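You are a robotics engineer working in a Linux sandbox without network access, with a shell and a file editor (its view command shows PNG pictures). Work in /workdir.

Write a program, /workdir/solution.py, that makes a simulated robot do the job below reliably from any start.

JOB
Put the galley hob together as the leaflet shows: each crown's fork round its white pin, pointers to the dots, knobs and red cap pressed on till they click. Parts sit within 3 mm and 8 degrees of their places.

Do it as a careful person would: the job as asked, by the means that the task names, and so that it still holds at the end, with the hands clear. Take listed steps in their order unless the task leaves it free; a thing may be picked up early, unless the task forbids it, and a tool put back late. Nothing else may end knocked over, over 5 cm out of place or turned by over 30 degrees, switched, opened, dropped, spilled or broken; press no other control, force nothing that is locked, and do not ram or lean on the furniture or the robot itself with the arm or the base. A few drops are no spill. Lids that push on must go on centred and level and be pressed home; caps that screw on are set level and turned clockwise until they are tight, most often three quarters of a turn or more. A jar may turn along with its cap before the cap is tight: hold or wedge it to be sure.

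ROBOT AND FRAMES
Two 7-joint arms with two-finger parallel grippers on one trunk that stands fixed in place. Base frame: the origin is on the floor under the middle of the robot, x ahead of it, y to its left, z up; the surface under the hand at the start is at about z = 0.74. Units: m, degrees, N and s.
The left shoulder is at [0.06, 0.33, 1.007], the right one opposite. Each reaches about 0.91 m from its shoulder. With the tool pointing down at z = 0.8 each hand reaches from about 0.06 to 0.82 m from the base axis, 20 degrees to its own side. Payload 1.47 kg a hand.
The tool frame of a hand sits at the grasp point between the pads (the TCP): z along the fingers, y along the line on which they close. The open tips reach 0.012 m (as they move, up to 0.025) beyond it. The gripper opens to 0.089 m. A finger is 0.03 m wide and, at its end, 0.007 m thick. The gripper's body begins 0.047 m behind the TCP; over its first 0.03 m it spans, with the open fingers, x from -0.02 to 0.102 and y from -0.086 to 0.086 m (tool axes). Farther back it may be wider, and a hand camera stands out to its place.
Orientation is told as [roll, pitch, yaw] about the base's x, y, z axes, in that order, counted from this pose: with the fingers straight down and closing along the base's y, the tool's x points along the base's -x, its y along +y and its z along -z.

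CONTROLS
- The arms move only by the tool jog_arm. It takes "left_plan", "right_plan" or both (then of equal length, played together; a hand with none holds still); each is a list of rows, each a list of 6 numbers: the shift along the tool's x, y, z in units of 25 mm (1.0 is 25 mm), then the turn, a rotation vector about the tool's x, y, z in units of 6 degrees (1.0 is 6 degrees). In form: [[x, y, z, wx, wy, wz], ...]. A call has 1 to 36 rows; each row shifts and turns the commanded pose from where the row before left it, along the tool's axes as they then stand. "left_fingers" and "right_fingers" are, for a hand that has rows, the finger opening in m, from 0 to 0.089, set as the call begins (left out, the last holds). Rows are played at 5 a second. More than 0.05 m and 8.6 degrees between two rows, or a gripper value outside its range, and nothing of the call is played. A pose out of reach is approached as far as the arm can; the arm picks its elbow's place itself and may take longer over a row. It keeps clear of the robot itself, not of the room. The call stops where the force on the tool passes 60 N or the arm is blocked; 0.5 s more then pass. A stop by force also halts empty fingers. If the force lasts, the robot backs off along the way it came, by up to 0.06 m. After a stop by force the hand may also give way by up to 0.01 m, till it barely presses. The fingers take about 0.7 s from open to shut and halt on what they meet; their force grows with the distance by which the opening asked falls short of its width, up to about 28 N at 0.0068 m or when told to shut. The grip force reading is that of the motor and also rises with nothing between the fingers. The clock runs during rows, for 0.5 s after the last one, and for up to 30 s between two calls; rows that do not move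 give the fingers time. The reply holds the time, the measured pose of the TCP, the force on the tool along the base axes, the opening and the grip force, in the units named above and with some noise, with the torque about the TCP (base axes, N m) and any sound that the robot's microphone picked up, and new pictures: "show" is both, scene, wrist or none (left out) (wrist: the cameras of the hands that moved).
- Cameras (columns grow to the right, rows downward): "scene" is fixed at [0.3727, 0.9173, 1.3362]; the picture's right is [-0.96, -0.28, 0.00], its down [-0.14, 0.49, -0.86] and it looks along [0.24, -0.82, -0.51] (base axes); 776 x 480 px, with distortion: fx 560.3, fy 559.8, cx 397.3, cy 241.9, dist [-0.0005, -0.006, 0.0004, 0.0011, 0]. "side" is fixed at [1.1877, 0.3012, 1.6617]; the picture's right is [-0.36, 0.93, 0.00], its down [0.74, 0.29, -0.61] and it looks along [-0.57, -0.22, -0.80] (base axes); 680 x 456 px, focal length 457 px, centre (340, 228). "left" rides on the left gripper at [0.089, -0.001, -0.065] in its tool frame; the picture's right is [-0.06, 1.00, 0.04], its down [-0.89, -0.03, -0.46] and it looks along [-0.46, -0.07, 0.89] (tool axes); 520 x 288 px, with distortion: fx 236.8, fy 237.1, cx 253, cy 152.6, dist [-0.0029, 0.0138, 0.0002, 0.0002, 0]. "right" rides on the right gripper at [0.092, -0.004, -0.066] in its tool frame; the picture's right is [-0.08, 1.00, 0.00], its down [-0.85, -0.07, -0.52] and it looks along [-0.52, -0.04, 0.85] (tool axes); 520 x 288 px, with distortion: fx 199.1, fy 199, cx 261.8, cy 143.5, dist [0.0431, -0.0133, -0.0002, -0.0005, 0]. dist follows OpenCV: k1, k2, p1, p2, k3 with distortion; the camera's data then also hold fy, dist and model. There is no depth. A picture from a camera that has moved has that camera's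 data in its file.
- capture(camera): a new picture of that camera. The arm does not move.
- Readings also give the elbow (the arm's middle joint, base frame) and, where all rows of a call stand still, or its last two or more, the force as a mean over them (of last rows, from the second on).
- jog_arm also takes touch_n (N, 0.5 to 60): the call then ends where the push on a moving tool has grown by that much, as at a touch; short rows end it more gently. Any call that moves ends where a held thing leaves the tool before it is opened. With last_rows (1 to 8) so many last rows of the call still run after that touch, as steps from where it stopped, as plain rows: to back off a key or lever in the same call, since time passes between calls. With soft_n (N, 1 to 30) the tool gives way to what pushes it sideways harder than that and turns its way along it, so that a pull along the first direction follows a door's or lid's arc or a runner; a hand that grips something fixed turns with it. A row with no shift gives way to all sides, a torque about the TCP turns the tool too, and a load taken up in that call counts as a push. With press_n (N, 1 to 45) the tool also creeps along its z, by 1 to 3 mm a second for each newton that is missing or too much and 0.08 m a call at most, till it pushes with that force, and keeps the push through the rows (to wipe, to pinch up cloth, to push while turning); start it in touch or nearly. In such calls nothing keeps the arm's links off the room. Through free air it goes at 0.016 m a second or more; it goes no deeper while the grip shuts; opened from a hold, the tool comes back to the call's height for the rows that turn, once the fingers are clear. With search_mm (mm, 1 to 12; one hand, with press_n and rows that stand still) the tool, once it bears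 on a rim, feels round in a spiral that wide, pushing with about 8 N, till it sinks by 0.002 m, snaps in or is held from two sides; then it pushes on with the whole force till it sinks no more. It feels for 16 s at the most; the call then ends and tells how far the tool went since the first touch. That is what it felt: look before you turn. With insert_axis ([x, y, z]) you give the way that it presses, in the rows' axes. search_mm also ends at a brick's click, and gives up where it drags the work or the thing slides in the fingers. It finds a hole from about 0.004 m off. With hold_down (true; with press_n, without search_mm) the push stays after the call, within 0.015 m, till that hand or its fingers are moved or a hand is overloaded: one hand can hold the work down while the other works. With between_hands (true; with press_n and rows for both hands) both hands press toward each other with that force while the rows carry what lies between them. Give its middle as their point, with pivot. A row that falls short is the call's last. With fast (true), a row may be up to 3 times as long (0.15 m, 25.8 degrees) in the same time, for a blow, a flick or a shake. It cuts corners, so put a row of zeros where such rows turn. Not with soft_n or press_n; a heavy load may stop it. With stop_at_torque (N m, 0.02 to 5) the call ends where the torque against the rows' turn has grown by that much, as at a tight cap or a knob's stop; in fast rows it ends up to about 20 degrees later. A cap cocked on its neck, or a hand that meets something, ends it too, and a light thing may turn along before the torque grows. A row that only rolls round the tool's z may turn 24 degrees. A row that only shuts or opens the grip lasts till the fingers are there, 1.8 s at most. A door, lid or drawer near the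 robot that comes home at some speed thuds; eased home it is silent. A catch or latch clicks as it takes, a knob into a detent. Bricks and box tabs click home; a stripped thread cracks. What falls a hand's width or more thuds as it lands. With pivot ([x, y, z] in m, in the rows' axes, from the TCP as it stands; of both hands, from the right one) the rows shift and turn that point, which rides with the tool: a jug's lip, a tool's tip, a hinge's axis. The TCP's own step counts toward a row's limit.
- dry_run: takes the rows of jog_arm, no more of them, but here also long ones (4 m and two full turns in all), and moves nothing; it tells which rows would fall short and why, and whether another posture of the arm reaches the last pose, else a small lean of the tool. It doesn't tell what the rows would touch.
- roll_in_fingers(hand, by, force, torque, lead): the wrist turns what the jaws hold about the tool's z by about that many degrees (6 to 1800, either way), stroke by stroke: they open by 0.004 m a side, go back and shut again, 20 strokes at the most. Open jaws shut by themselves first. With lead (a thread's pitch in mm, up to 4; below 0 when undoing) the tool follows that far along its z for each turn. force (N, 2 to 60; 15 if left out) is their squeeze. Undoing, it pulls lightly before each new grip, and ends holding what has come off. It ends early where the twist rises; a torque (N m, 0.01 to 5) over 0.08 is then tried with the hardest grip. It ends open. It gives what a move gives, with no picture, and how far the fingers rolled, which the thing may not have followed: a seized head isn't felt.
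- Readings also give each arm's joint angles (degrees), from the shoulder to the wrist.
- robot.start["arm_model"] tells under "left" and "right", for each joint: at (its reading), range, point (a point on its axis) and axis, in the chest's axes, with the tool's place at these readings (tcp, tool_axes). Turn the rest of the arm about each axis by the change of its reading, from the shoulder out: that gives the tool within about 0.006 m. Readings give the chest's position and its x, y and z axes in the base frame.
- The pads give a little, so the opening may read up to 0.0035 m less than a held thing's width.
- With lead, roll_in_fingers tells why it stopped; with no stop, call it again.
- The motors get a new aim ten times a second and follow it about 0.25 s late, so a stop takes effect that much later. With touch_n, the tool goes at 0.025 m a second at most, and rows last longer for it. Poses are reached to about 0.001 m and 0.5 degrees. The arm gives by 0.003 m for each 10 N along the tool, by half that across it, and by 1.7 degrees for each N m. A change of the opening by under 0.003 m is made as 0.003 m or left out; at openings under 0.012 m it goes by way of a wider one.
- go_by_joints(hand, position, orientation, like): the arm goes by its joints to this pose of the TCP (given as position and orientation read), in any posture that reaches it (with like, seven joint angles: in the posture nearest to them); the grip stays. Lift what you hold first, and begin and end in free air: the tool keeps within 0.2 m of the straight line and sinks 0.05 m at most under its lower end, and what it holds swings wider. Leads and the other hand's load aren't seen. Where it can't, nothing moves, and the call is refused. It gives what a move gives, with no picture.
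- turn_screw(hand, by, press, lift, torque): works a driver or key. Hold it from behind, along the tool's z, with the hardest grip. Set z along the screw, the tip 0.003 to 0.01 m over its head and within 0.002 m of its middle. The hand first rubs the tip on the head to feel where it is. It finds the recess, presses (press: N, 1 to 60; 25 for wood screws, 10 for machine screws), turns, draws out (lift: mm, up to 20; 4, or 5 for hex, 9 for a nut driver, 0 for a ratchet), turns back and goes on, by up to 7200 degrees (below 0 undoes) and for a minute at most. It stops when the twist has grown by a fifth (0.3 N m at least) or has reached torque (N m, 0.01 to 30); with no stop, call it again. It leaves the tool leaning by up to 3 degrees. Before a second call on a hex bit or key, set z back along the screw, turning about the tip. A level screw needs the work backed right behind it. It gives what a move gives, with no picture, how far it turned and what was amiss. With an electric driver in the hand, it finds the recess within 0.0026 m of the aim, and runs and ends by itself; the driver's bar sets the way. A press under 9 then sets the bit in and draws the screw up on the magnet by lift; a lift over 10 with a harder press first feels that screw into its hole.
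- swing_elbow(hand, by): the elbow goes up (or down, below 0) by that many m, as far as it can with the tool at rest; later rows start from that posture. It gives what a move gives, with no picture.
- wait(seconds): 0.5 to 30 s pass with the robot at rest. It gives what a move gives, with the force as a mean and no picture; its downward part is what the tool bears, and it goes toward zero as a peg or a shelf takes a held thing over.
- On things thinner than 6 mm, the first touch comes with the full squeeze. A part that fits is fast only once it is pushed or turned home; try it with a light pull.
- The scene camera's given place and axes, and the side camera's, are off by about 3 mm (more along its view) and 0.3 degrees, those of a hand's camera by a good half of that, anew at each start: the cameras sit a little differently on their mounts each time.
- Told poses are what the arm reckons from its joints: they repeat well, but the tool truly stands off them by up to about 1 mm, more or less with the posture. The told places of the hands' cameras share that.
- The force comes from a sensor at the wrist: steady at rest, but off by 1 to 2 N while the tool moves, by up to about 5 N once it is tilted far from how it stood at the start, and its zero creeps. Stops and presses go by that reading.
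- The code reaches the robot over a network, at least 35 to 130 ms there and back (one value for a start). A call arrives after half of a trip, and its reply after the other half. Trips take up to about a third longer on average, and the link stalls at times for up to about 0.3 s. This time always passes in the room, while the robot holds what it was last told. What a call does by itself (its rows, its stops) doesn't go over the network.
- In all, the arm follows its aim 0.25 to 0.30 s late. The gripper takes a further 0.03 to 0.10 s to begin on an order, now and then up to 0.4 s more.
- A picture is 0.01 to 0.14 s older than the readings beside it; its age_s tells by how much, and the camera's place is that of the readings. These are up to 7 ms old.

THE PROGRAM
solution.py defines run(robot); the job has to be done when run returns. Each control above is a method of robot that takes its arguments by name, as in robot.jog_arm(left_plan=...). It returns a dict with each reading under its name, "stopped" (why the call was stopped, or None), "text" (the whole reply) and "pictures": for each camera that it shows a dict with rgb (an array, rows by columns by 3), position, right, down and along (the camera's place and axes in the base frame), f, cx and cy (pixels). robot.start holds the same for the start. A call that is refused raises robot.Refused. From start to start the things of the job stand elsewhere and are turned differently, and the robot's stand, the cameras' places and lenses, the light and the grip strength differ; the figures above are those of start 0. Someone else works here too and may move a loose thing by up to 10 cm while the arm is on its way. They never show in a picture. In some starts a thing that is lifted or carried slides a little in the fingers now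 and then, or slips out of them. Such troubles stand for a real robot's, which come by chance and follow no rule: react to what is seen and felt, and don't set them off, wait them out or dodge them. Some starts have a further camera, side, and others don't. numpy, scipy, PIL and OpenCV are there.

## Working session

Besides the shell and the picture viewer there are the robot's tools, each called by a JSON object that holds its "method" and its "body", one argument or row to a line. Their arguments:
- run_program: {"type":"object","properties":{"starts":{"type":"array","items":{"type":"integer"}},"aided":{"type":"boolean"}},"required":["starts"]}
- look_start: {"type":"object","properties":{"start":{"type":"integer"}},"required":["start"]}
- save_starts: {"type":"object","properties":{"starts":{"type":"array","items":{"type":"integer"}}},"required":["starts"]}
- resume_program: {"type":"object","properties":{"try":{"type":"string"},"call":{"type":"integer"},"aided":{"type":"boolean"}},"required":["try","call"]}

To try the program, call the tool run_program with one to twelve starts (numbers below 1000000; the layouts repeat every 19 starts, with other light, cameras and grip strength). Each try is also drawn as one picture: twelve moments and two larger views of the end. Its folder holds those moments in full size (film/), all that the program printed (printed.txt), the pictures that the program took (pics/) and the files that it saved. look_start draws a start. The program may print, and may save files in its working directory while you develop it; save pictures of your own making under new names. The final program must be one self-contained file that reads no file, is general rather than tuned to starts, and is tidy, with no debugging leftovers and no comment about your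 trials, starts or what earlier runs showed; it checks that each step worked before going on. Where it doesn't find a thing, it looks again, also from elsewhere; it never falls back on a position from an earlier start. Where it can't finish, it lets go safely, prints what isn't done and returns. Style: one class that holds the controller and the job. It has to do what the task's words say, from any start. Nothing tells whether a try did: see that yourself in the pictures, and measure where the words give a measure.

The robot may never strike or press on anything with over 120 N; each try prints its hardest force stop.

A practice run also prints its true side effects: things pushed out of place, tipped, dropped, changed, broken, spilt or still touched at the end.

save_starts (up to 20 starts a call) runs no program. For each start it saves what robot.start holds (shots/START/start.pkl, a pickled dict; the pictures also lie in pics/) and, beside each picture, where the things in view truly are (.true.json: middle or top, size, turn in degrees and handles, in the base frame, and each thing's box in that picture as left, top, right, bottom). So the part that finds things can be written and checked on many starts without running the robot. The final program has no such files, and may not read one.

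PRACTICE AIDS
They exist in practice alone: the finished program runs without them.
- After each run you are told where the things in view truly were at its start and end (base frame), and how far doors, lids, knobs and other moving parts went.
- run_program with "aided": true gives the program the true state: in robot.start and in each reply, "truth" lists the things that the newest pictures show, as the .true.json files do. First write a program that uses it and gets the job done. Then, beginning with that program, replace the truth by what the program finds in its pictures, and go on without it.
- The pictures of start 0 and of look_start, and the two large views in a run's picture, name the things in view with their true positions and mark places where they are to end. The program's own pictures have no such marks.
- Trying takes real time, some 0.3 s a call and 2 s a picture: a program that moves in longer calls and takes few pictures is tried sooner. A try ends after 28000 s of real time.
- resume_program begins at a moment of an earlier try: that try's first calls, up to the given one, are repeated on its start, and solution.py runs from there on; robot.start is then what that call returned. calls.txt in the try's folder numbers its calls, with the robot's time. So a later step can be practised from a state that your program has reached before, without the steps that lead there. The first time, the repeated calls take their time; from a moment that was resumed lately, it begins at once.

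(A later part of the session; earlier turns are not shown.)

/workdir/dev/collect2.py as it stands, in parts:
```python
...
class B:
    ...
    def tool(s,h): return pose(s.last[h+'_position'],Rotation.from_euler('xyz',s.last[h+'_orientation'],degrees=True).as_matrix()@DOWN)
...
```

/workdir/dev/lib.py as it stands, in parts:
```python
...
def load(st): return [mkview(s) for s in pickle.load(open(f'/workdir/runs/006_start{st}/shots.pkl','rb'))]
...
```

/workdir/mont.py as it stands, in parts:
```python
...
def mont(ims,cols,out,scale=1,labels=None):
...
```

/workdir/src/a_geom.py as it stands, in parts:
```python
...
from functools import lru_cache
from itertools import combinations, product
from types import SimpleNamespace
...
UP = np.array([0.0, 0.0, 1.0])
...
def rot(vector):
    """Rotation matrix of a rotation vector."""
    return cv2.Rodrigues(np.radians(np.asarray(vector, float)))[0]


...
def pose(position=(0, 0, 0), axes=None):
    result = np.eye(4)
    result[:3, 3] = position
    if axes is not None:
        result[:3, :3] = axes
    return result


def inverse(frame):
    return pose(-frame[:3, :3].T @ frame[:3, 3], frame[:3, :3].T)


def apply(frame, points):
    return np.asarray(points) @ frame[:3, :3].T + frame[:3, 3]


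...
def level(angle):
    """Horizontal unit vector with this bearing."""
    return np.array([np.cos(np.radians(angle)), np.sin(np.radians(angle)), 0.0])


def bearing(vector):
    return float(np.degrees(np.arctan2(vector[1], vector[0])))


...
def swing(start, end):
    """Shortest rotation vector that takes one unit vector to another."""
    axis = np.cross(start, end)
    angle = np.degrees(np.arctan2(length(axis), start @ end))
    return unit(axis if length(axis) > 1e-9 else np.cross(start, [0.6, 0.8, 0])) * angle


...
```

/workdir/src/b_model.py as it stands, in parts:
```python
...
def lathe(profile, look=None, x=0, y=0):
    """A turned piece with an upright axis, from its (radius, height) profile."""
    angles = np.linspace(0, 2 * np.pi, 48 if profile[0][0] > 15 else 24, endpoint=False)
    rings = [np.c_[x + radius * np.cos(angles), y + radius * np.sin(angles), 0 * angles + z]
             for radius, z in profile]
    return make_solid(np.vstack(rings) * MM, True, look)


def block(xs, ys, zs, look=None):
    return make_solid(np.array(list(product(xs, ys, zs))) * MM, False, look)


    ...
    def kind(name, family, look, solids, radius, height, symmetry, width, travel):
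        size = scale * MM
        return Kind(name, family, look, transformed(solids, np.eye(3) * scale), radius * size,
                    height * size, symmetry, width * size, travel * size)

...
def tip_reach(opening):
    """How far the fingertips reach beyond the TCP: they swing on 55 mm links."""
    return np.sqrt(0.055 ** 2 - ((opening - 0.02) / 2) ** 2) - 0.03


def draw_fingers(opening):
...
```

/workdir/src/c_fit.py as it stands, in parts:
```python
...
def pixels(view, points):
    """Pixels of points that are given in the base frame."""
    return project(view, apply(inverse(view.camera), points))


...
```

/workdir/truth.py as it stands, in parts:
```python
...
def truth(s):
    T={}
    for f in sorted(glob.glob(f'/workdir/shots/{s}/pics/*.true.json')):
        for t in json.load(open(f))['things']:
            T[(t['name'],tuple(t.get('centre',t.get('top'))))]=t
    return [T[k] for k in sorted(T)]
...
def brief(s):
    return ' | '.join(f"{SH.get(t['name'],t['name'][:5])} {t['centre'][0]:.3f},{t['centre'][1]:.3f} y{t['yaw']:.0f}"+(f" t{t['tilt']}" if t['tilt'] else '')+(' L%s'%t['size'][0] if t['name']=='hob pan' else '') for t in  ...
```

View /workdir/start0/pics/000_scene.png

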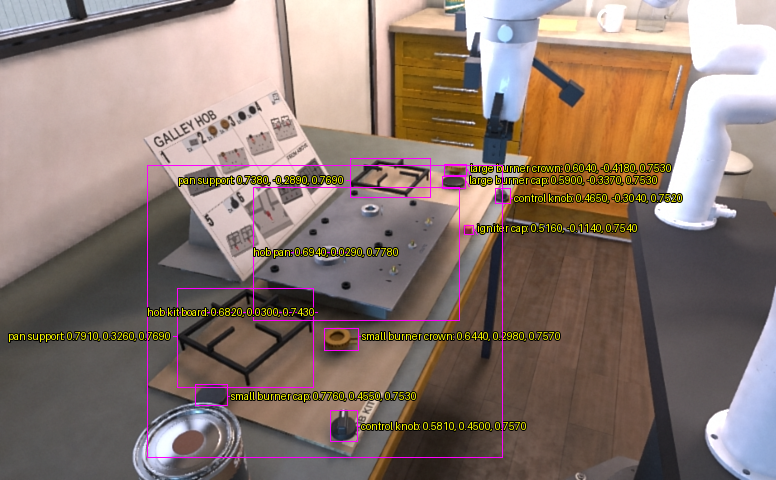

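View /workdir/start0/pics/000_side.png

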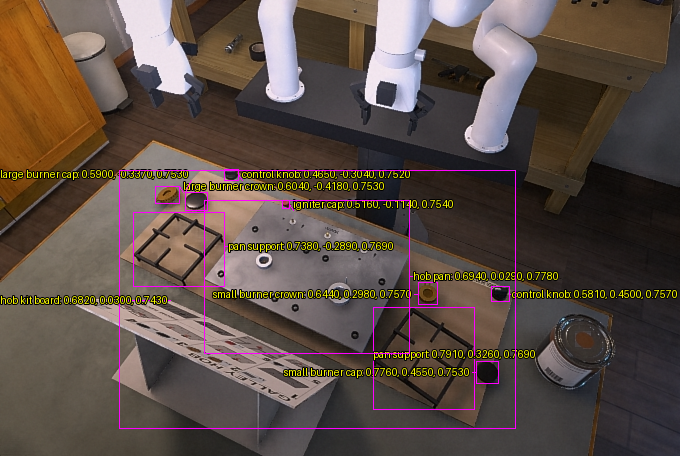

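```bash
cd /workdir && cat truth.py mont.py; python3 -c "
from truth import *
import json
for t in truth(0): print(json.dumps(t))
"; ls v | head -80; ls shots; cat runs/003_start0/printed.txt | head -80
```

```text
import json,glob,pickle
def truth(s):
    T={}
    for f in sorted(glob.glob(f'/workdir/shots/{s}/pics/*.true.json')):
        for t in json.load(open(f))['things']:
            T[(t['name'],tuple(t.get('centre',t.get('top'))))]=t
    return [T[k] for k in sorted(T)]
if __name__=='__main__':
  for s in range(19):
    d=pickle.load(open(f'shots/{s}/start.pkl','rb'))
    print('==',s,d['left_position'],d['right_position'],d['chest position'],{k:(v['rgb'].shape[:2],v['f']) for k,v in d['pictures'].items()}, d['pictures']['scene']['position'])
    for t in truth(s):
        print('  ',t['name'],t.get('centre'),t['size'],t['yaw'],t['tilt'],t['foot_top_z'],{k:v for k,v in t.items() if k not in('name','centre','size','yaw','tilt','foot_top_z','box')} or '')
SH={'control knob':'K','hob kit board':'B','hob pan':'P','igniter cap':'I','large burner cap':'LC','large burner crown':'LR','pan support':'S','small burner cap':'SC','small burner crown':'SR'}
def brief(s):
    return ' | '.join(f"{SH.get(t['name'],t['name'][:5])} {t['centre'][0]:.3f},{t['centre'][1]:.3f} y{t['yaw']:.0f}"+(f" t{t['tilt']}" if t['tilt'] else '')+(' L%s'%t['size'][0] if t['name']=='hob pan' else '') for t in truth(s) if t['name']!='hob kit board')
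import sys,pickle,cv2,numpy as np
def mont(ims,cols,out,scale=1,labels=None):
    o=[]
    for i,im in enumerate(ims):
        im=cv2.resize(np.ascontiguousarray(im),None,fx=scale,fy=scale,interpolation=cv2.INTER_CUBIC)
        cv2.putText(im,str(labels[i] if labels else i),(4,16),0,0.5,(0,255,0),1); o.append(im)
    H=max(i.shape[0] for i in o);W=max(i.shape[1] for i in o)
    o=[np.pad(i,((0,H-i.shape[0]),(0,W-i.shape[1]),(0,0))) for i in o]
    while len(o)%cols:o.append(o[0]*0)
    cv2.imwrite(out,np.vstack([np.hstack(o[i:i+cols]) for i in range(0,len(o),cols)])[:,:,::-1])
if __name__=='__main__':
    S=pickle.load(open(sys.argv[1]+'/shots.pkl','rb'));idx=eval(sys.argv[2])
    mont([S[i]['pic']['rgb'] for i in idx],int(sys.argv[3]),'/workdir/v/'+(sys.argv[5] if len(sys.argv)>5 else 'a')+'.png',float(sys.argv[4]),[f"{i} {S[i]['tag']}" for i in idx])
{"name": "control knob", "centre": [0.465, -0.304, 0.752], "size": [0.035, 0.035, 0.023], "yaw": -154.0, "tilt": 0, "foot_top_z": [0.74, 0.763], "box": [224, 169, 238, 180]}
{"name": "control knob", "centre": [0.581, 0.45, 0.757], "size": [0.035, 0.035, 0.023], "yaw": -163.0, "tilt": 0, "foot_top_z": [0.746, 0.769], "box": [491, 286, 509, 301]}
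{"name": "hob kit board", "centre": [0.682, 0.03, 0.743], "size": [0.879, 0.329, 0.006], "yaw": -95.0, "tilt": 0, "foot_top_z": [0.74, 0.746], "box": [119, 170, 515, 428]}
{"name": "hob pan", "centre": [0.694, 0.029, 0.778], "size": [0.389, 0.267, 0.065], "yaw": -95.0, "tilt": 0, "foot_top_z": [0.746, 0.811], "box": [204, 200, 409, 353]}
{"name": "igniter cap", "centre": [0.516, -0.114, 0.754], "size": [0.018, 0.018, 0.016], "yaw": 1.0, "tilt": 0, "foot_top_z": [0.746, 0.761], "box": [282, 200, 289, 208]}
{"name": "large burner cap", "centre": [0.59, -0.337, 0.753], "size": [0.056, 0.056, 0.015], "yaw": -5.0, "tilt": 0, "foot_top_z": [0.746, 0.761], "box": [185, 192, 207, 210]}
{"name": "large burner crown", "centre": [0.604, -0.418, 0.753], "size": [0.054, 0.065, 0.022], "yaw": 31.0, "tilt": 17, "foot_top_z": [0.73, 0.776], "box": [155, 186, 179, 203]}
{"name": "light bulb box", "centre": [0.782, -0.568, 0.799], "size": [0.062, 0.062, 0.118], "yaw": 54.0, "tilt": 0, "foot_top_z": [0.74, 0.858], "box": [41, 193, 92, 246]}
{"name": "pan support", "centre": [0.738, -0.289, 0.769], "size": [0.148, 0.148, 0.047], "yaw": 172.0, "tilt": 0, "foot_top_z": [0.746, 0.792], "box": [133, 212, 224, 286]}
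{"name": "pan support", "centre": [0.791, 0.326, 0.769], "size": [0.148, 0.148, 0.047], "yaw": 74.0, "tilt": 0, "foot_top_z": [0.746, 0.792], "box": [373, 307, 474, 409]}
{"name": "small burner cap", "centre": [0.776, 0.455, 0.753], "size": [0.043, 0.043, 0.015], "yaw": 145.0, "tilt": 0, "foot_top_z": [0.746, 0.761], "box": [476, 361, 498, 383]}
{"name": "small burner crown", "centre": [0.644, 0.298, 0.757], "size": [0.041, 0.052, 0.022], "yaw": -75.0, "tilt": 0, "foot_top_z": [0.746, 0.768], "box": [418, 282, 437, 304]}
a.png
b.png
o1.txt
o2.txt
sc0.png
sc1.png
sc2.png
0
1
10
11
12
13
14
15
16
17
18
19
2
20
21
3
31
33
38
4
5
50
52
6
7
71
8
9
move left [0.56 0.33 0.95] err mm [0.2 0.8 0. ] deg [ 0.   0.  -0.2] None [24.6, 7.4, -25.8, 111.7, 3.6, 61.7, -163.0] F [0.4, -0.2, -0.2] w 0.089 t 2.1
   wait [0.5601, 0.3303, 0.95] [0.0, -0.1, 19.7] [0.3, -0.1, -0.2] [0.02, 0.04, 0.0] 0.089 0.0
   wait [0.5601, 0.3303, 0.9499] [0.0, -0.1, 19.7] [0.3, -0.1, -0.1] [0.02, 0.04, 0.0] 0.089 0.1
   wait [0.5601, 0.3303, 0.9499] [0.0, -0.1, 19.7] [0.2, 0.0, 0.0] [0.01, 0.02, 0.0] 0.089 0.0
[0.5606, 0.3305, 0.8997]
[0.56, 0.3301, 0.85]
   wait [0.5603, 0.33, 0.8501] [0.0, -0.1, 19.7] [0.1, -0.1, 0.0] [0.01, 0.01, 0.0] 0.089 0.0
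   wait [0.5603, 0.33, 0.8502] [0.0, -0.1, 19.7] [0.1, 0.0, 0.0] [0.0, 0.01, 0.0] 0.089 0.0
move left [0.56 0.33 0.78] err mm [-0.9  0.1  0.2] deg [-0.1  0.2  0.3] None [22.0, 24.1, -22.4, 121.3, 15.0, 37.4, -170.3] F [0.5, -0.3, -0.2] w 0.089 t 10.6
   wait [0.5594, 0.3304, 0.7801] [0.0, 0.2, 20.3] [0.2, -0.5, -0.1] [0.08, 0.02, 0.0] 0.089 0.1
move left [0.56  0.33  0.745] err mm [-0.1  0.7 13.2] deg [-0.1  0.2  0.3] stopped in row 14 (left hand): the force on the tool changed by as much as was asked; the commanded pose now lies on the row's line, as far along as the tool got [18.1, 26.6, -18.2, 121.3, 14.5, 34.3, -170.1] F [-0.4, -0.5, 1.0] w 0.089 t 14.9
   wait [0.56, 0.3307, 0.7583] [0.0, 0.2, 20.3] [0.2, -0.4, 0.3] [0.08, 0.03, -0.01] 0.089 0.0
move left [0.56 0.33 0.78] err mm [-0.7 -0.5  0. ] deg [ 0.1 -0.3 -0.2] None [18.8, 23.4, -19.0, 121.8, 12.5, 36.3, -169.0] F [0.0, -0.5, 0.0] w 0.0602 t 16.9
   wait [0.5594, 0.3295, 0.78] [0.0, -0.3, 19.8] [-0.1, -0.4, 0.0] [0.06, -0.01, 0.0] 0.0602 0.1
move left [0.56  0.33  0.745] err mm [-0.3 -1.4 22.1] deg [ 0.1 -0.3 -0.2] stopped in row 9 (left hand): the force on the tool changed by as much as was asked; the commanded pose now lies on the row's line, as far along as the tool got [18.1, 25.1, -18.0, 121.8, 13.2, 34.6, -169.4] F [0.3, -0.1, 0.8] w 0.0602 t 20.4
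   wait [0.5597, 0.3286, 0.7671] [-0.1, -0.3, 19.8] [0.4, 0.0, 0.6] [0.01, 0.08, -0.01] 0.0602 0.1
move left [0.56 0.33 0.78] err mm [-0.3  0.6 -0.5] deg [-0.1  0.2 -0.3] None [18.1, 23.6, -18.4, 121.3, 12.3, 37.0, -169.1] F [0.4, -0.4, 0.0] w 0.04 t 22.8
   wait [0.5596, 0.3306, 0.7794] [0.0, 0.2, 19.7] [0.3, -0.5, -0.1] [0.08, 0.04, -0.01] 0.04 0.1
move left [0.56  0.33  0.745] err mm [ 0.4  0.7 25.2] deg [-0.1  0.2  0.2] stopped in row 8 (left hand): the force on the tool changed by as much as was asked; the commanded pose now lies on the row's line, as far along as the tool got [17.5, 25.0, -17.8, 121.2, 12.9, 35.8, -169.0] F [-0.3, -0.5, 0.4] w 0.04 t 26.1
   wait [0.5605, 0.3307, 0.7702] [0.0, 0.2, 20.2] [-0.3, -0.4, 0.3] [0.08, -0.04, 0.01] 0.04 0.1
move left [0.56 0.33 0.78] err mm [-0.8 -0.1 -0.3] deg [ 0.  -0.1 -0.2] None [17.9, 23.4, -18.1, 121.6, 11.9, 36.5, -168.6] F [0.0, 0.2, -0.2] w 0.0198 t 28.6
   wait [0.5592, 0.3299, 0.7797] [0.0, -0.1, 19.8] [0.2, 0.2, -0.2] [-0.02, 0.03, 0.0] 0.0198 0.0
move left [0.56  0.33  0.745] err mm [-0.2  0.4 26. ] deg [ 0.  -0.1 -0.2] stopped in row 7 (left hand): the force on the tool changed by as much as was asked; the commanded pose now lies on the row's line, as far along as the tool got [17.3, 24.6, -17.5, 121.6, 12.4, 35.4, -169.0] F [0.1, -0.3, 0.2] w 0.0198 t 31.7
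   wait [0.5597, 0.3303, 0.771] [0.0, -0.1, 19.8] [0.1, -0.3, 0.0] [0.05, 0.02, 0.0] 0.0198 0.0
move left [0.56 0.33 0.78] err mm [-0.6  0.1 -0.7] deg [0.  0.  0.3] None [17.7, 23.4, -17.9, 121.6, 11.7, 36.6, -168.0] F [0.0, 0.1, -0.3] w 0.0 t 33.6
   wait [0.5596, 0.3302, 0.7793] [0.0, 0.0, 20.3] [0.2, 0.2, -0.2] [-0.02, 0.02, -0.01] 0.0 22.6
move left [0.56  0.33  0.745] err mm [ 0.5 -0.5 25.1] deg [0.  0.  0.3] stopped in row 8 (left hand): the force on the tool changed by as much as was asked; the commanded pose now lies on the row's line, as far along as the tool got [17.2, 24.7, -17.2, 121.4, 12.2, 35.4, -168.3] F [-0.1, 0.1, 0.1] w 0.0 t 36.7
   wait [0.5604, 0.3295, 0.7701] [0.0, 0.0, 20.3] [-0.1, 0.0, 0.0] [0.01, -0.03, 0.0] 0.0 22.3
clock: 37.7
left_position: [0.5604, 0.3295, 0.7701]
left_orientation: [0.0, 0.0, 20.3]
left_contact_force: [-0.1, 0.0, 0.0]
left_mean force: [-0.18, -0.03, 0.13]
left_torque: [0.01, -0.03, 0.0]
left_gripper_width: 0.0
left_grip_force: 22.3
left_joint angles: [17.2, 24.7, -17.2, 121.5, 12.2, 35.4, -168.3]
left_elbow: [0.2251, 0.2951, 1.252]
right_position: [0.548, -0.3325, 1.0322]
right_orientation: [0.0, 0.0, 0.1]
right_contact_force: [-0.1, -0.2, -0.3]
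right_mean force: [-0.05, -0.16, -0.26]
right_torque: [0.03, -0.03, 0.0]
right_gripper_width: 0.089
right_grip_force: 0.1
right_joint angles: [104.6, -40.6, -80.4, 101.5, -40.0, 87.4, -150.7]
right_elbow: [0.157, -0.495, 1.235]
chest position: [0.0, 0.0, 1.007]
chest axes: [[1.0, 0.0, 0.0], [0.0, 1.0, 0.0], [0.0, 0.0, 1.0]]
move left [0.56 0.33 0.85] err mm [-0.7  0.2 -0.1] deg [-0.1  0.2 -0.3] None [18.0, 15.1, -18.8, 119.3, 6.7, 46.7, -165.2] F [0.1, -0.2, -0.5] w 0.0701 t 38.7
move left [0.6493 0.2994 0.87  ] err mm [ 0.4 -0.3  0.5] deg [ 0.1  0.  -0. ] None [15.4, 29.2, -15.0, 94.7, 8.5, 57.3, -167.3] F [-0.3, -0.4, 0.2] w 0.0602 t 40.0
move left [0.6493 0.2994 0.772 ] err mm [ 0.4 -0.1 -1.1] deg [ 0.1 -0.1  0.1] None [14.9, 38.2, -13.8, 98.2, 11.8, 45.0, -169.4] F [0.1, 0.0, -0.2] w 0.0602 t 42.7
   grip 0 [0.6499, 0.2993, 0.7709] [0.0, -0.1, -0.3] 0.0403 28.1 None
   wait [0.6499, 0.2994, 0.7709] [0.1, -0.2, 15.1] [0.2, -0.1, 0.0] [0.01, 0.03, 0.01] 0.0403 27.9
move left [0.6493 0.2994 0.87  ] err mm [-0.6  0.6 -0.3] deg [0.1 0.1 0.1] None [16.6, 29.3, -16.6, 94.9, 9.5, 57.3, -168.0] F [-0.5, -0.4, -0.9] w 0.0403 t 46.4
   wait [0.6491, 0.2998, 0.87] [0.0, 0.0, 15.1] [0.0, 0.0, -1.2] [0.02, 0.0, 0.0] 0.0403 27.8
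move left [0.45 0.22 1.  ] err mm [0.5 0.3 0.7] deg [-0.3  0.3 -0.2] None [36.1, -14.1, -18.8, 125.2, -4.5, 68.3, -30.7] F [0.1, -0.3, -0.7] w 0.0403 t 51.1
move left [0.45 0.22 1.  ] err mm [0.1 0.1 0.8] deg [ 0.2 -0.1 -0.2] None [18.5, -13.5, -2.4, 125.5, -0.9, 68.0, 106.3] F [0.0, -0.1, -1.1] w 0.0403 t 55.3
clock: 60.5
left_position: [0.45, 0.2203, 1.0008]
left_orientation: [0.1, 0.2, -90.3]
left_contact_force: [-0.1, 0.0, -0.9]
left_torque: [0.0, -0.02, 0.0]
left_gripper_width: 0.0403
left_grip_force: 27.9
left_joint angles: [18.5, -13.5, -2.4, 125.6, -0.9, 68.0, 106.2]
left_elbow: [0.0441, 0.338, 1.304]
right_position: [0.4401, 0.0567, 1.0273]
right_orientation: [0.3, -54.8, 89.8]
right_contact_force: [1.6, -1.0, -1.3]
right_torque: [0.26, 0.12, 0.2]
right_gripper_width: 0.089
right_grip_force: 0.0
right_joint angles: [37.9, -3.8, -5.2, 126.2, 69.6, 47.1, 76.3]
right_elbow: [0.0891, -0.3139, 1.303]
chest position: [0.0, 0.0, 1.007]
chest axes: [[1.0, 0.0, 0.0], [0.0, 1.0, 0.0], [0.0, 0.0, 1.0]]
move left [0.45 0.1  1.  ] err mm [ 0.8 -1.   0.2] deg [-0.1 -0.2  0.2] None [23.8, -4.3, 6.5, 116.3, 0.5, 67.8, 120.3] F [0.4, 0.0, -0.4] w 0.0403 t 62.0
   wait [0.4507, 0.0999, 0.9999] [0.2, -0.1, -89.8] [0.4, 0.2, -0.5] [-0.02, 0.05, 0.0] 0.0403 28.2
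move left [0.45 0.08 0.98] err mm [0.1 0.3 0.5] deg [0.2 0.  0.4] None [23.5, -9.7, -5.1, 133.4, 48.2, 52.8, 79.7] F [0.3, 0.2, -1.0] w 0.0403 t 64.8
```

```bash
cd /workdir && python3 -c "
from truth import *
for s in range(19): print(s,brief(s))
"; cat dev/hobfit.py | head -60; cat dev/partfit.py | head -60
```

```text
0 K 0.465,-0.304 y-154 | K 0.581,0.450 y-163 | P 0.694,0.029 y-95 L0.389 | I 0.516,-0.114 y1 | LC 0.590,-0.337 y-5 | LR 0.604,-0.418 y31 t17 | light 0.782,-0.568 y54 | S 0.738,-0.289 y172 | S 0.791,0.326 y74 | SC 0.776,0.455 y145 | SR 0.644,0.298 y-75
1 K 0.501,0.075 y-83 | K 0.545,0.431 y-127 | P 0.692,0.134 y-87 L0.404 | I 0.522,-0.107 y173 | LC 0.553,-0.311 y-19 | LR 0.658,-0.291 y23 | S 0.764,0.501 y-24 t2 | S 0.767,-0.160 y94 | SC 0.554,0.562 y108 t21 | SR 0.607,0.384 y-67
2 K 0.501,0.310 y-124 | K 0.587,-0.389 y40 | P 0.675,0.022 y-84 L0.401 | I 0.523,-0.158 y-114 | LC 0.694,-0.409 y-9 t22 | LR 0.626,-0.240 y-104 | light 0.600,-0.568 y15 | S 0.724,0.376 y104 | S 0.783,-0.299 y-82 | SC 0.506,0.413 y115 | SR 0.570,0.267 y-64
3 K 0.466,-0.346 y60 t17 | K 0.580,0.205 y-137 | P 0.679,-0.122 y-97 L0.373 | I 0.476,-0.420 y-116 | LC 0.565,-0.483 y-7 | LR 0.573,-0.372 y-117 | light 0.614,-0.688 y100 | S 0.724,-0.439 y173 | S 0.811,0.218 y-13 | SC 0.625,0.300 y114 | SR 0.636,0.146 y-77
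4 K 0.517,-0.318 y-55 | K 0.602,0.379 y134 | P 0.683,-0.020 y-95 L0.369 | I 0.596,-0.444 y-4 | LC 0.582,-0.382 y-5 | LR 0.492,-0.418 y10 | S 0.736,-0.347 y-99 | S 0.797,0.357 y-64 t2 | SC 0.672,0.396 y-59 | SR 0.627,0.244 y-75
5 K 0.517,-0.323 y-119 | K 0.576,0.204 y-132 | P 0.699,-0.097 y-92 L0.415 | I 0.495,-0.518 y176 | LC 0.611,-0.504 y-13 | LR 0.615,-0.339 y-112 | S 0.754,-0.399 y91 | S 0.779,0.200 y85 | SC 0.588,0.304 y-123 | SR 0.518,0.070 y41 | wood  0.727,-0.653 y-138
6 K 0.471,0.178 y45 t12 | K 0.511,0.420 y-127 | P 0.659,0.130 y-87 L0.382 | I 0.478,-0.036 y124 | LC 0.585,-0.323 y-13 | LR 0.598,-0.122 y-107 | S 0.714,0.450 y-7 | S 0.747,-0.156 y91 | SC 0.594,0.553 y152 t19 | SR 0.574,0.374 y-67
7 K 0.532,0.268 y-129 | K 0.583,-0.494 y72 t12 | P 0.677,-0.043 y-89 L0.414 | I 0.506,-0.234 y37 | LC 0.612,-0.418 y1 | LR 0.605,-0.306 y-109 | S 0.740,0.291 y96 | S 0.751,-0.361 y-85 | SC 0.585,0.378 y56 | SR 0.597,0.218 y-69
8 K 0.495,-0.397 y134 | K 0.568,0.247 y-133 | P 0.690,-0.056 y-93 L0.37 | I 0.638,-0.442 y-34 | LC 0.569,-0.480 y-82 t1 | LR 0.601,-0.299 y-113 | S 0.735,-0.350 y174 | S 0.783,0.251 y173 | SC 0.639,0.300 y-3 | SR 0.628,0.195 y-73
9 K 0.502,0.017 y-63 t12 | K 0.502,0.435 y-123 | P 0.670,0.139 y-83 L0.408 | I 0.517,-0.123 y-124 | LC 0.691,-0.313 y70 | LR 0.541,-0.332 y26 | S 0.687,0.497 y-173 | S 0.771,-0.177 y97 | SC 0.559,0.502 y7 | SR 0.463,0.318 y-11
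10 K 0.521,-0.190 y-36 t14 | K 0.611,0.172 y-137 | P 0.705,-0.154 y-97 L0.4 | I 0.500,-0.567 y179 | LC 0.595,-0.557 y68 | LR 0.602,-0.404 y-117 | light 0.640,-0.727 y79 | S 0.738,-0.456 y78 | S 0.824,0.146 y94 | SC 0.678,0.272 y-6 | SR 0.664,0.113 y-77
11 K 0.553,0.302 y-127 | K 0.556,-0.441 y179 | P 0.704,0.009 y-87 L0.389 | I 0.554,-0.260 y86 | LC 0.656,-0.354 y3 | LR 0.645,-0.247 y-107 | S 0.780,-0.311 y95 | S 0.797,0.334 y122 | SC 0.584,0.404 y173 | SR 0.511,0.085 y-43
12 K 0.493,-0.459 y-153 | K 0.584,0.263 y-136 | I 0.481,-0.243 y-127 t24 | LC 0.602,-0.439 y-102 | LR 0.584,-0.281 y-116 | S 0.724,-0.343 y-18 | S 0.792,0.256 y76 | SC 0.661,0.391 y115 | SR 0.640,0.208 y-76
13 K 0.488,-0.173 y-39 t17 | K 0.557,0.382 y-133 | P 0.682,0.083 y-93 L0.376 | I 0.612,-0.364 y35 | LC 0.510,-0.340 y-25 | LR 0.596,-0.158 y-113 | S 0.737,-0.218 y-172 | S 0.765,0.393 y84 | SC 0.607,0.508 y61 | SR 0.497,0.378 y-165
14 K 0.487,0.141 y162 t19 | K 0.495,0.670 y-10 | P 0.654,0.287 y-83 L0.41 | I 0.598,-0.158 y177 t90 | LC 0.677,-0.151 y-122 | LR 0.608,0.032 y-103 | S 0.692,0.654 y-10 t2 | S 0.758,-0.004 y100 | SC 0.541,0.629 y7 | SR 0.454,0.348 y-19 t25
15 K 0.514,-0.217 y93 t13 | K 0.542,0.378 y-128 | P 0.692,0.069 y-88 L0.389 | I 0.513,-0.382 y-12 | LC 0.611,-0.373 y89 | LR 0.626,-0.196 y-108 | S 0.755,0.382 y95 | S 0.772,-0.248 y-4 | SC 0.682,0.498 y148 | SR 0.607,0.328 y-68
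16 K 0.536,-0.243 y39 | K 0.613,0.438 y-164 | P 0.690,0.027 y-87 L0.376 | I 0.569,-0.378 y45 | LC 0.636,-0.344 y3 | LR 0.626,-0.235 y-107 | S 0.753,0.369 y169 | S 0.776,-0.309 y86 | SC 0.602,0.392 y3 | SR 0.602,0.282 y-67
17 K 0.519,-0.094 y-121 t11 | K 0.576,0.472 y88 | P 0.703,0.080 y-87 L0.428 | I 0.687,-0.317 y-42 | LC 0.652,-0.275 y3 | LR 0.512,0.025 y-25 t16 | S 0.751,0.404 y4 | S 0.789,-0.215 y96 | SC 0.611,0.426 y3 | SR 0.612,0.321 y-67 | wood  0.642,-0.495 y-63
18 K 0.498,-0.261 y-26 | K 0.533,0.348 y-130 | P 0.671,0.042 y-90 L0.386 | I 0.690,-0.405 y163 | LC 0.600,-0.322 y0 | LR 0.488,-0.376 y95 t17 | S 0.743,-0.292 y99 | S 0.752,0.406 y-167 t2 | SC 0.601,0.406 y0 | SR 0.596,0.297 y-70
exec(open('/workdir/dev/lib0.py').read())
P=dict(bx=32.6,by=98,g=72,gr=8,gh=7,R1=26.2,r1=14.4,R2=18.9,r2=11.1,sh=10.8,kx=-100.4,ky=98,ix=-100.4,kr=2.8,kh=11,ir=2.85,ih=10.8,dx=-75,dy=98,dr=2.9,wr=8,wh=2.7)
def build(p):
    p=SimpleNamespace(**p);o=[]
    for s in(1,-1):
        for a,b in product((1,-1),(1,-1)):o.append(lathe([(p.gr,0),(p.gr,p.gh-1),(p.gr-1,p.gh)],'dark',p.bx+a*p.g,s*p.by+b*p.g,24))
        o.append(lathe([(p.R1 if s>0 else p.R2,p.sh)],'light',p.bx,s*p.by))
        o.append(lathe([(p.r1 if s>0 else p.r2,p.sh)],'dark',p.bx,s*p.by))
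        o.append(lathe([(p.dr,0.1)],'dark',p.dx,s*p.dy,16))
        o.append(lathe([(p.kr,p.wh),(p.kr,p.kh)],'brass',p.kx,s*p.ky,16))
        o.append(lathe([(p.wr,p.wh)],'light',p.kx,s*p.ky,24))
    o.append(lathe([(p.ir,p.wh),(p.ir,p.ih)],'brass',p.ix,0,16));o.append(lathe([(p.wr,p.wh)],'light',p.ix,0,24))
    return o
D={}
for st in STARTS:
    V=load(st);t=[t for v in V for t in v.truth if t['name']=='hob pan'][0];sc=t['size'][0]/.4
    T=pose([*t['centre'][:2],t['foot_top_z'][0]+.0425*sc],rot(UP*(t['yaw']+90)))
    for h in('left','right'):
        D[st,h]=SimpleNamespace(views=[v for v in V if v.hand==h and v.tag in('hob','survey')],T=T,sc=sc,x=np.zeros(13),t=t)
    del V
def placing(d): return lambda v,x: inverse(v.told@nudged(np.eye(4),x[7:]))@nudged(d.T,x)@np.diag([d.sc*(1+x[6]/100)]*3+[1])
for it,re in enumerate(([8,6,4,3],[3,2],[2,2],[2,1.5],*[[1.5,1.5]]*6)):
    S=build(P);t0=time.time()
    for k,d in D.items(): d.x=fit(d.views,S,placing(d),[5,5,5,.1,.1,1,1,2,2,2,.25,.25,.25],re,d.x)
    P=shapefit(build,P,[(v,placing(d)(v,d.x)) for d in D.values() for v in d.views],re[-2:])
print(show(P))
for k,d in D.items():
    for v in d.views:v.camera=v.told@nudged(np.eye(4),d.x[7:])
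    T=nudged(d.T,d.x)@np.diag([d.sc*(1+d.x[6]/100)]*3+[1])
    print(k,d.x,'%.2f'%agreement(d.views,build(P),T)[0])
pickle.dump({k:(d.T,d.sc,d.x) for k,d in D.items()},open('/workdir/dev/cal.pkl','wb'))
mont([draw(v,build(P),T,z=3) for v in d.views[1:3]],1,'/workdir/v/a.png')
exec(open('/workdir/dev/lib0.py').read())
cal=pickle.load(open('/workdir/dev/cal.pkl','rb'))
def crown(p):
    p=SimpleNamespace(**p)
    return [lathe([(p.R,p.z0),(p.R,22.3),(p.R-.7,23)],'brass'),lathe([(p.sr,0),(p.sr,p.z0)],'brass'),lathe([(p.hr,23)],'any')]+[box((p.R-1,p.fx),(s*p.fi,s*p.fo),(p.f0,p.f1),'brass') for s in(1,-1)]
def cap(p):
    p=SimpleNamespace(**p);return [lathe([(p.R,p.z0),(p.R,p.z1),(p.R*.7,p.z1+(15.2-p.z1)*.5),(1,15.2)],'dark'),lathe([(10.5,0),(10.5,p.z0)],'dark')]
def knob(p):
    p=SimpleNamespace(**p);return [lathe([(p.R,0),(p.R2,p.h)],'dark'),box((p.x0,p.x1),(-p.w,p.w),(p.h,p.H),'dark'),box((p.l0,p.l1),(-p.lw,p.lw),(p.lz,),'light')]
def red(p):
    p=SimpleNamespace(**p);return [lathe([(p.R,0),(p.R,p.H-1),(p.R-1,p.H)],'red')]
def sup(p):
    p=SimpleNamespace(**p);o=[]
    q=[box((p.a0,p.a1),(-p.a1,p.a1),(p.z0,p.z1),'dark'),box((p.p0,p.p1),(-p.pw,p.pw),(p.z2,p.z3),'dark'),box((p.q0,p.p1),(-p.pw,p.pw),(p.z1,p.z3),'dark'),lathe([(p.lr,0),(p.lr2,p.z0)],'dark',p.g,p.g,12)]
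    for k in range(4):
        for s in q:
            P=s.points@rot(UP*90*k).T;o.append(Solid(P,P.min(0),P.max(0),s.round,s.look))
    return o
K={'large burner crown':(crown,dict(R=28,z0=11,sr=13,hr=12.5,fx=39,fi=4.5,fo=7,f0=11,f1=14),-90,(5.6,0,11.5)),
'small burner crown':(crown,dict(R=21,z0=11,sr=9.5,hr=12.5,fx=32,fi=4.5,fo=7,f0=11,f1=14),-90,(5.5,0,11.5)),
'large burner cap':(cap,dict(R=29,z0=6,z1=12),0,(0,0,7.6)),'small burner cap':(cap,dict(R=22,z0=6,z1=12),0,(0,0,7.6)),
'control knob':(knob,dict(R=18,R2=18,h=9,x0=-17,x1=17,w=6,H=24,l0=3,l1=15,lw=1.5,lz=24),90,(0,0,12)),
'igniter cap':(red,dict(R=9.5,H=16),0,(0,0,8)),
'pan support':(sup,dict(a0=68,a1=76,z0=22,z1=30,p0=25,p1=76,pw=3,z2=38,z3=48,q0=68,lr=3,lr2=3,g=72),0,(0,0,24))}
items={k:[] for k in K}
for st in STARTS:
    V=load(st);sc=np.mean([cal[st,h][1]*(1+cal[st,h][2][6]/100) for h in('left','right')])
    for v in V:v.camera=v.told@nudged(np.eye(4),cal[st,v.hand][2][7:])
    for tag in {v.tag for v in V}-{'hob','survey'}:
        n,y=tag.rsplit(' ',1);W=[v for v in V if v.tag==tag]
        t=[t for v in W for t in v.truth if t['name']==n and abs(t['centre'][1]-float(y))<.02][0]
        if t['tilt']<3:
            R=rot(UP*(t['yaw']+K[n][2]));items[n].append(SimpleNamespace(views=W,T=pose(t['centre']-R@K[n][3]*MM*sc,R*sc),x=np.zeros(6),st=st))
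ims=[]
for n,(b,P,_,c) in K.items():
    for re in ([4,3],[3,2],[2,2],*[[1.5,1.5]]*7):
        S=b(P)
        for d in items[n]:d.x=fit(d.views,S,lambda v,x:inverse(v.camera)@nudged(d.T,x),[3,3,3,3,3,3],re,d.x)
        P=shapefit(b,P,[(v,inverse(v.camera)@nudged(d.T,d.x)) for d in items[n] for v in d.views],re)
    X=np.array([d.x for d in items[n]]);A=[agreement(d.views,S,nudged(d.T,d.x))[0] for d in items[n]]
    print(n,show(P));print('   ',len(X),X.mean(0),X.std(0),'agree %.2f %.2f'%(np.mean(A),np.min(A)))
    d=items[n][-1]
    for v in d.views[:2]:
        T=nudged(d.T,d.x);ims.append(draw(v,S,T,*((76,5) if 'supp' not in n else (190,2)),at=apply(T,np.array(c)*MM)))
mont([ims[i] for i in (0,2,4,6,8,9,10,12)],4,'/workdir/v/a.png')
```

```bash
cd /workdir && df -h . | tail -1; du -sh runs; ls runs/006_start0/pics | head -8; head -5 runs/006_start0/calls.txt | cut -c1-250; tail -30 runs/006_start0/printed.txt | cut -c1-200; python3 - <<'E'
exec(open('/workdir/dev/lib.py').read())
for s in (0,1,2,3,5,9,14,33,50):
    d=pickle.load(open(f'shots/{s}/start.pkl','rb'))
    o=[]
    for h in('left','right'):
        p=d['pictures'][h];T=pose(d[h+'_position'],Rotation.from_euler('xyz',d[h+'_orientation'],degrees=True).as_matrix()@np.diag([-1.,1,-1]))
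        M=inverse(T)@pose(p['position'],np.array([p['right'],p['down'],p['along']]).T);o+= [M[:3,3]/MM,M[:3,2],p['f']]
    print(s,*o,d['chest position'])
print([k for k in d if k!='pictures'])
E
```

```text
/dev/vda        252G  2.0G   80G   3% /
490M	runs
000_left.json
000_left.png
000_right.json
000_right.png
000_scene.json
000_scene.png
000_side.json
000_side.png
1 7.4 s jog_arm
2 14.8 s jog_arm
3 16.8 s go_by_joints
4 19.6 s jog_arm
5 21.8 s jog_arm
192.2455062866211
0 [ 88.4   -0.55 -65.4 ] [-0.46 -0.07  0.88] 236.8 [ 91.61  -3.54 -65.3 ] [-0.52 -0.04  0.85] 199.1 [0.0, 0.0, 1.007]
1 [ 87.7  -2.1 -68.3] [-0.55 -0.01  0.83] 230.3 [ 88.71   3.05 -67.6 ] [-0.49  0.06  0.87] 220.8 [-0.0001, 0.0002, 1.007]
2 [ 84.4  -2.2 -66.4] [-0.56  0.05  0.83] 242.1 [ 84.7  -1.3 -63.6] [-0.52 -0.04  0.85] 239.3 [0.0001, 0.0, 1.007]
3 [ 87.2  -0.9 -69.2] [-0.47 -0.01  0.88] 236.5 [ 89.4   2.  -69.1] [-0.48  0.07  0.87] 226.0 [-0.0, -0.0001, 1.007]
5 [ 90.61  -3.32 -70.71] [-0.52  0.01  0.85] 244.3 [ 86.7  -1.9 -67.5] [-0.48 -0.    0.88] 216.1 [-0.0, 0.0001, 1.0069]
9 [ 92.01   4.84 -69.5 ] [-0.55  0.06  0.83] 226.4 [ 88.57   4.33 -68.05] [-0.54 -0.03  0.84] 208.5 [0.0, 0.0, 1.0071]
14 [ 91.1  -4.5 -64.9] [-0.58  0.02  0.82] 226.0 [ 82.7    0.86 -64.4 ] [-0.54 -0.04  0.84] 206.8 [-0.0002, 0.0001, 1.007]
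33 [ 91.4   5.6 -71. ] [-0.51  0.04  0.86] 191.3 [ 90.6   5.4 -66.5] [-0.47  0.07  0.88] 221.3 [0.0002, -0.0, 1.007]
50 [ 88.29  -5.45 -67.7 ] [-0.48  0.04  0.88] 231.1 [ 85.9   6.  -66.7] [-0.51 -0.06  0.86] 220.0 [0.0001, 0.0001, 1.0071]
['stopped', 'text', 'clock', 'left_position', 'left_orientation', 'left_contact_force', 'left_torque', 'left_gripper_width', 'left_grip_force', 'left_joint angles', 'left_elbow', 'right_position', 'right_orientation', 'right_contact_force', 'right_torque', 'right_gripper_width', 'right_grip_force', 'right_joint angles', 'right_elbow', 'chest position', 'chest axes', 'arm_model']
```

```bash
cd /workdir && cat > src/e_arm.py <<'E'
# ----------------------------------------------------------------------- reach and clearance

SIDE = {"left": 1, "right": -1}
SHOULDER = {hand: np.array([0.06, 0.33 * side, 1.007]) for hand, side in SIDE.items()}
UPPER_ARM, FOREARM, WRIST_OFFSET, HAND_LENGTH = 0.2977, 0.3512, 0.076, 0.247
FINGERS_DOWN = np.diag([-1.0, 1.0, -1.0])
WIDE_OPEN = 0.089
PAD_HALF_WIDTH = 0.015


def tool_axes(heading, lean=0):
    """Fingers down with the camera toward the heading, then swung toward it by the lean."""
    return rot(UP * heading) @ rot([0, -lean, 0]) @ np.diag([1.0, -1.0, -1.0])


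def split(tool):
    """A tool's attitude as the rotation vector away from upright, and its heading."""
    slant = swing(-UP, tool[:3, 2])
    return slant, bearing(rot(-slant) @ tool[:3, 0])


def posture(hand, tool):
    """Joint angles of the elbow-up posture for a tool pose, and the shoulder-to-wrist span."""
    x, y, z = tool[:3, :3].T
    spin = np.radians(np.arange(-180.0, 180.0, 2))
    link = np.outer(np.cos(spin), x) + np.outer(np.sin(spin), y)
    wrist = tool[:3, 3] - HAND_LENGTH * z - WRIST_OFFSET * link - SHOULDER[hand]
    span = np.linalg.norm(wrist, axis=1)
    chord = np.clip(span, 0.06, UPPER_ARM + FOREARM - 1e-6)

    def corner(first, second, opposite):
        return np.arccos((first ** 2 + second ** 2 - opposite ** 2) / (2 * first * second))

    rise, azimuth = np.arcsin(wrist[:, 2] / span), np.arctan2(wrist[:, 1], wrist[:, 0])
    slope = rise - corner(chord, FOREARM, UPPER_ARM) - np.radians(12.75)
    forearm = np.c_[np.cos(slope) * np.cos(azimuth), np.cos(slope) * np.sin(azimuth),
                    np.sin(slope)]
    hinge, across = np.cross(link, z), np.c_[-np.sin(azimuth), np.cos(azimuth), 0 * azimuth]
    miss = (forearm * hinge).sum(1)
    bend = np.arctan2((forearm * link).sum(1), forearm @ z)
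    roll = np.arctan2((np.cross(across, hinge) * forearm).sum(1), (across * hinge).sum(1))
    i = np.argmin(np.abs(roll) + 7 * (bend < 0) + 20 * (miss * np.roll(miss, -1) > 0))
    side = SIDE[hand]
    angles = np.degrees([-side * azimuth[i], -rise[i] - corner(chord[i], UPPER_ARM, FOREARM), 0,
                         -corner(UPPER_ARM, FOREARM, chord[i]), -side * roll[i], bend[i],
                         side * spin[i]])
    return angles + [0, 79.84, 0, 202.9, 0, 0, 0], span[i]


def strain(hand, tool):
    """Zero for an easy posture, more toward the arm's limits and infinite beyond them."""
    angles, span = posture(hand, tool)
    shares = np.array([(span - 0.590) / 0.035, (angles[3] - 135) / 17, (30 - angles[5]) / 14,
                       (abs(angles[4]) - 45) / 30, (abs(angles[6]) - 100) / 62])
    return np.inf if shares.max() > 1 else float((np.maximum(shares, 0) ** 2).sum())


def skin(solids, spacing):
    """Points spread over a drawing's surface."""
    points = []
    for solid in solids:
        if solid.round:
            points.append(solid.points[::2])
            continue
        counts = np.ceil((solid.high - solid.low) / spacing).astype(int) + 1
        grid = np.array(list(product(*map(np.linspace, solid.low, solid.high, counts))))
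        points.append(grid[((grid == solid.low) | (grid == solid.high)).any(1)])
    return np.vstack(points)


@lru_cache(maxsize=None)
def hand_points(opening):
    """Points on the fingers and, with a margin, on the gripper's body, wrist and camera."""
    fingers = draw_fingers(opening)
    body = [lathe([(45, z) for z in range(-250, -79, 17)]),
            block((68, 122), (-26, 26), (-104, -48))]
    return np.vstack([skin(fingers[::4], 0.005), skin(fingers, 0.011), skin(body, 0.011)])


def clearance(points, obstacles, enough=0.02):
    """The least distance from points to drawings, which are given as (solids, frame)."""
    least = enough
    for solids, frame in obstacles:
        local = apply(inverse(frame), points)
        lows = np.array([solid.low for solid in solids])
        highs = np.array([solid.high for solid in solids])
        local = local[((local > lows.min(0) - least) & (local < highs.max(0) + least)).all(1)]
        if not len(local):
            continue
        near = ((local.max(0) > lows - least) & (local.min(0) < highs + least)).all(1)
        for solid in compress(solids, near):
            gaps = np.maximum(solid.low - local, local - solid.high)
            if solid.round:
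                centre, size = (solid.high + solid.low) / 2, solid.high - solid.low
                gaps[:, 0], gaps[:, 1] = np.hypot(*(local - centre)[:, :2].T) - size[0] / 2, -1
            outside = np.linalg.norm(np.maximum(gaps, 0), axis=1)
            least = min(least, (outside + np.minimum(gaps.max(1), 0)).min())
    return least


def grasp(kind, turn, lean):
    """The tool's pose in a part's frame.

    Leaning pads take a round part near their lower corner, so that this corner stays clear of
    whatever is under the part.
    """
    out, height, depth, drop = kind.hold
    sine, cosine = abs(np.sin(np.radians(lean))), np.cos(np.radians(lean))
    inset = PAD_HALF_WIDTH
    if kind.width > kind.radius and lean:
        inset = np.clip((drop - depth * cosine) / sine, 0.0045, PAD_HALF_WIDTH)
    if abs(lean) < 60:
        depth = min(depth, (drop - inset * sine) / cosine)
    on_pad = [np.sign(lean) * (inset - PAD_HALF_WIDTH), 0, tip_reach(kind.width) - depth]
    axes = tool_axes(turn, lean)
    return pose(UP * height - level(turn) * out - axes @ on_pad, axes)


def lowest(kind, frame):
    return min(apply(frame, solid.points)[:, 2].min() for solid in kind.solids)

E
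sed -i 's/^from itertools import combinations, product/from itertools import combinations, compress, product/' src/a_geom.py
python3 - <<'E'
exec(open('/workdir/dev/lib.py').read())
ims=[]
for s,cam,h in ((0,'scene','left'),(0,'side','left'),(0,'side','right'),(3,'scene','left')):
    d=pickle.load(open(f'shots/{s}/start.pkl','rb'))
    p=d['pictures'][cam];T=pose(d[h+'_position'],Rotation.from_euler('xyz',d[h+'_orientation'],degrees=True).as_matrix()@np.diag([-1.,1,-1]))
    v=SimpleNamespace(focal=np.array([p['f'],p.get('fy',p['f'])]),centre=np.array([p['cx'],p['cy']]),distortion=np.array(p.get('dist',[0]*5)),camera=pose(p['position'],np.array([p['right'],p['down'],p['along']]).T))
    z=3;im=cv2.resize(p['rgb'],None,fx=z,fy=z,interpolation=cv2.INTER_CUBIC)
    for q in pixels(v,apply(T,hand_points(0.089))): cv2.circle(im,tuple(((q+.5)*z).astype(int)),0,(255,0,0))
    c=(pixels(v,apply(T,[0.02,0,-.08]))+.5)*z
    ims.append(cv2.getRectSubPix(im,(480,560),tuple(np.round(c))))
    print(posture(h,T)[0],d[h+'_joint angles'])
print(len(hand_points(0.089)),len(hand_points(0.03)))
mont(ims[:3],3,'v/a.png')
E
```

```text
[  28.42   -7.74    0.    113.39    0.14   74.34 -152.  ] [40.9, -7.9, -11.7, 113.4, -1.7, 74.3, -150.2]
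[  28.42   -7.74    0.    113.39    0.14   74.34 -152.  ] [40.9, -7.9, -11.7, 113.4, -1.7, 74.3, -150.2]
[ -0.34   1.75   0.   104.12  -0.12  74.12 180.  ] [104.6, -40.6, -80.4, 101.5, -40.0, 87.4, -150.7]
[  38.61    7.32    0.     89.27    0.07   83.4  -142.  ] [27.6, 7.5, 11.9, 89.3, -1.6, 83.4, -140.4]
1312 1216
```

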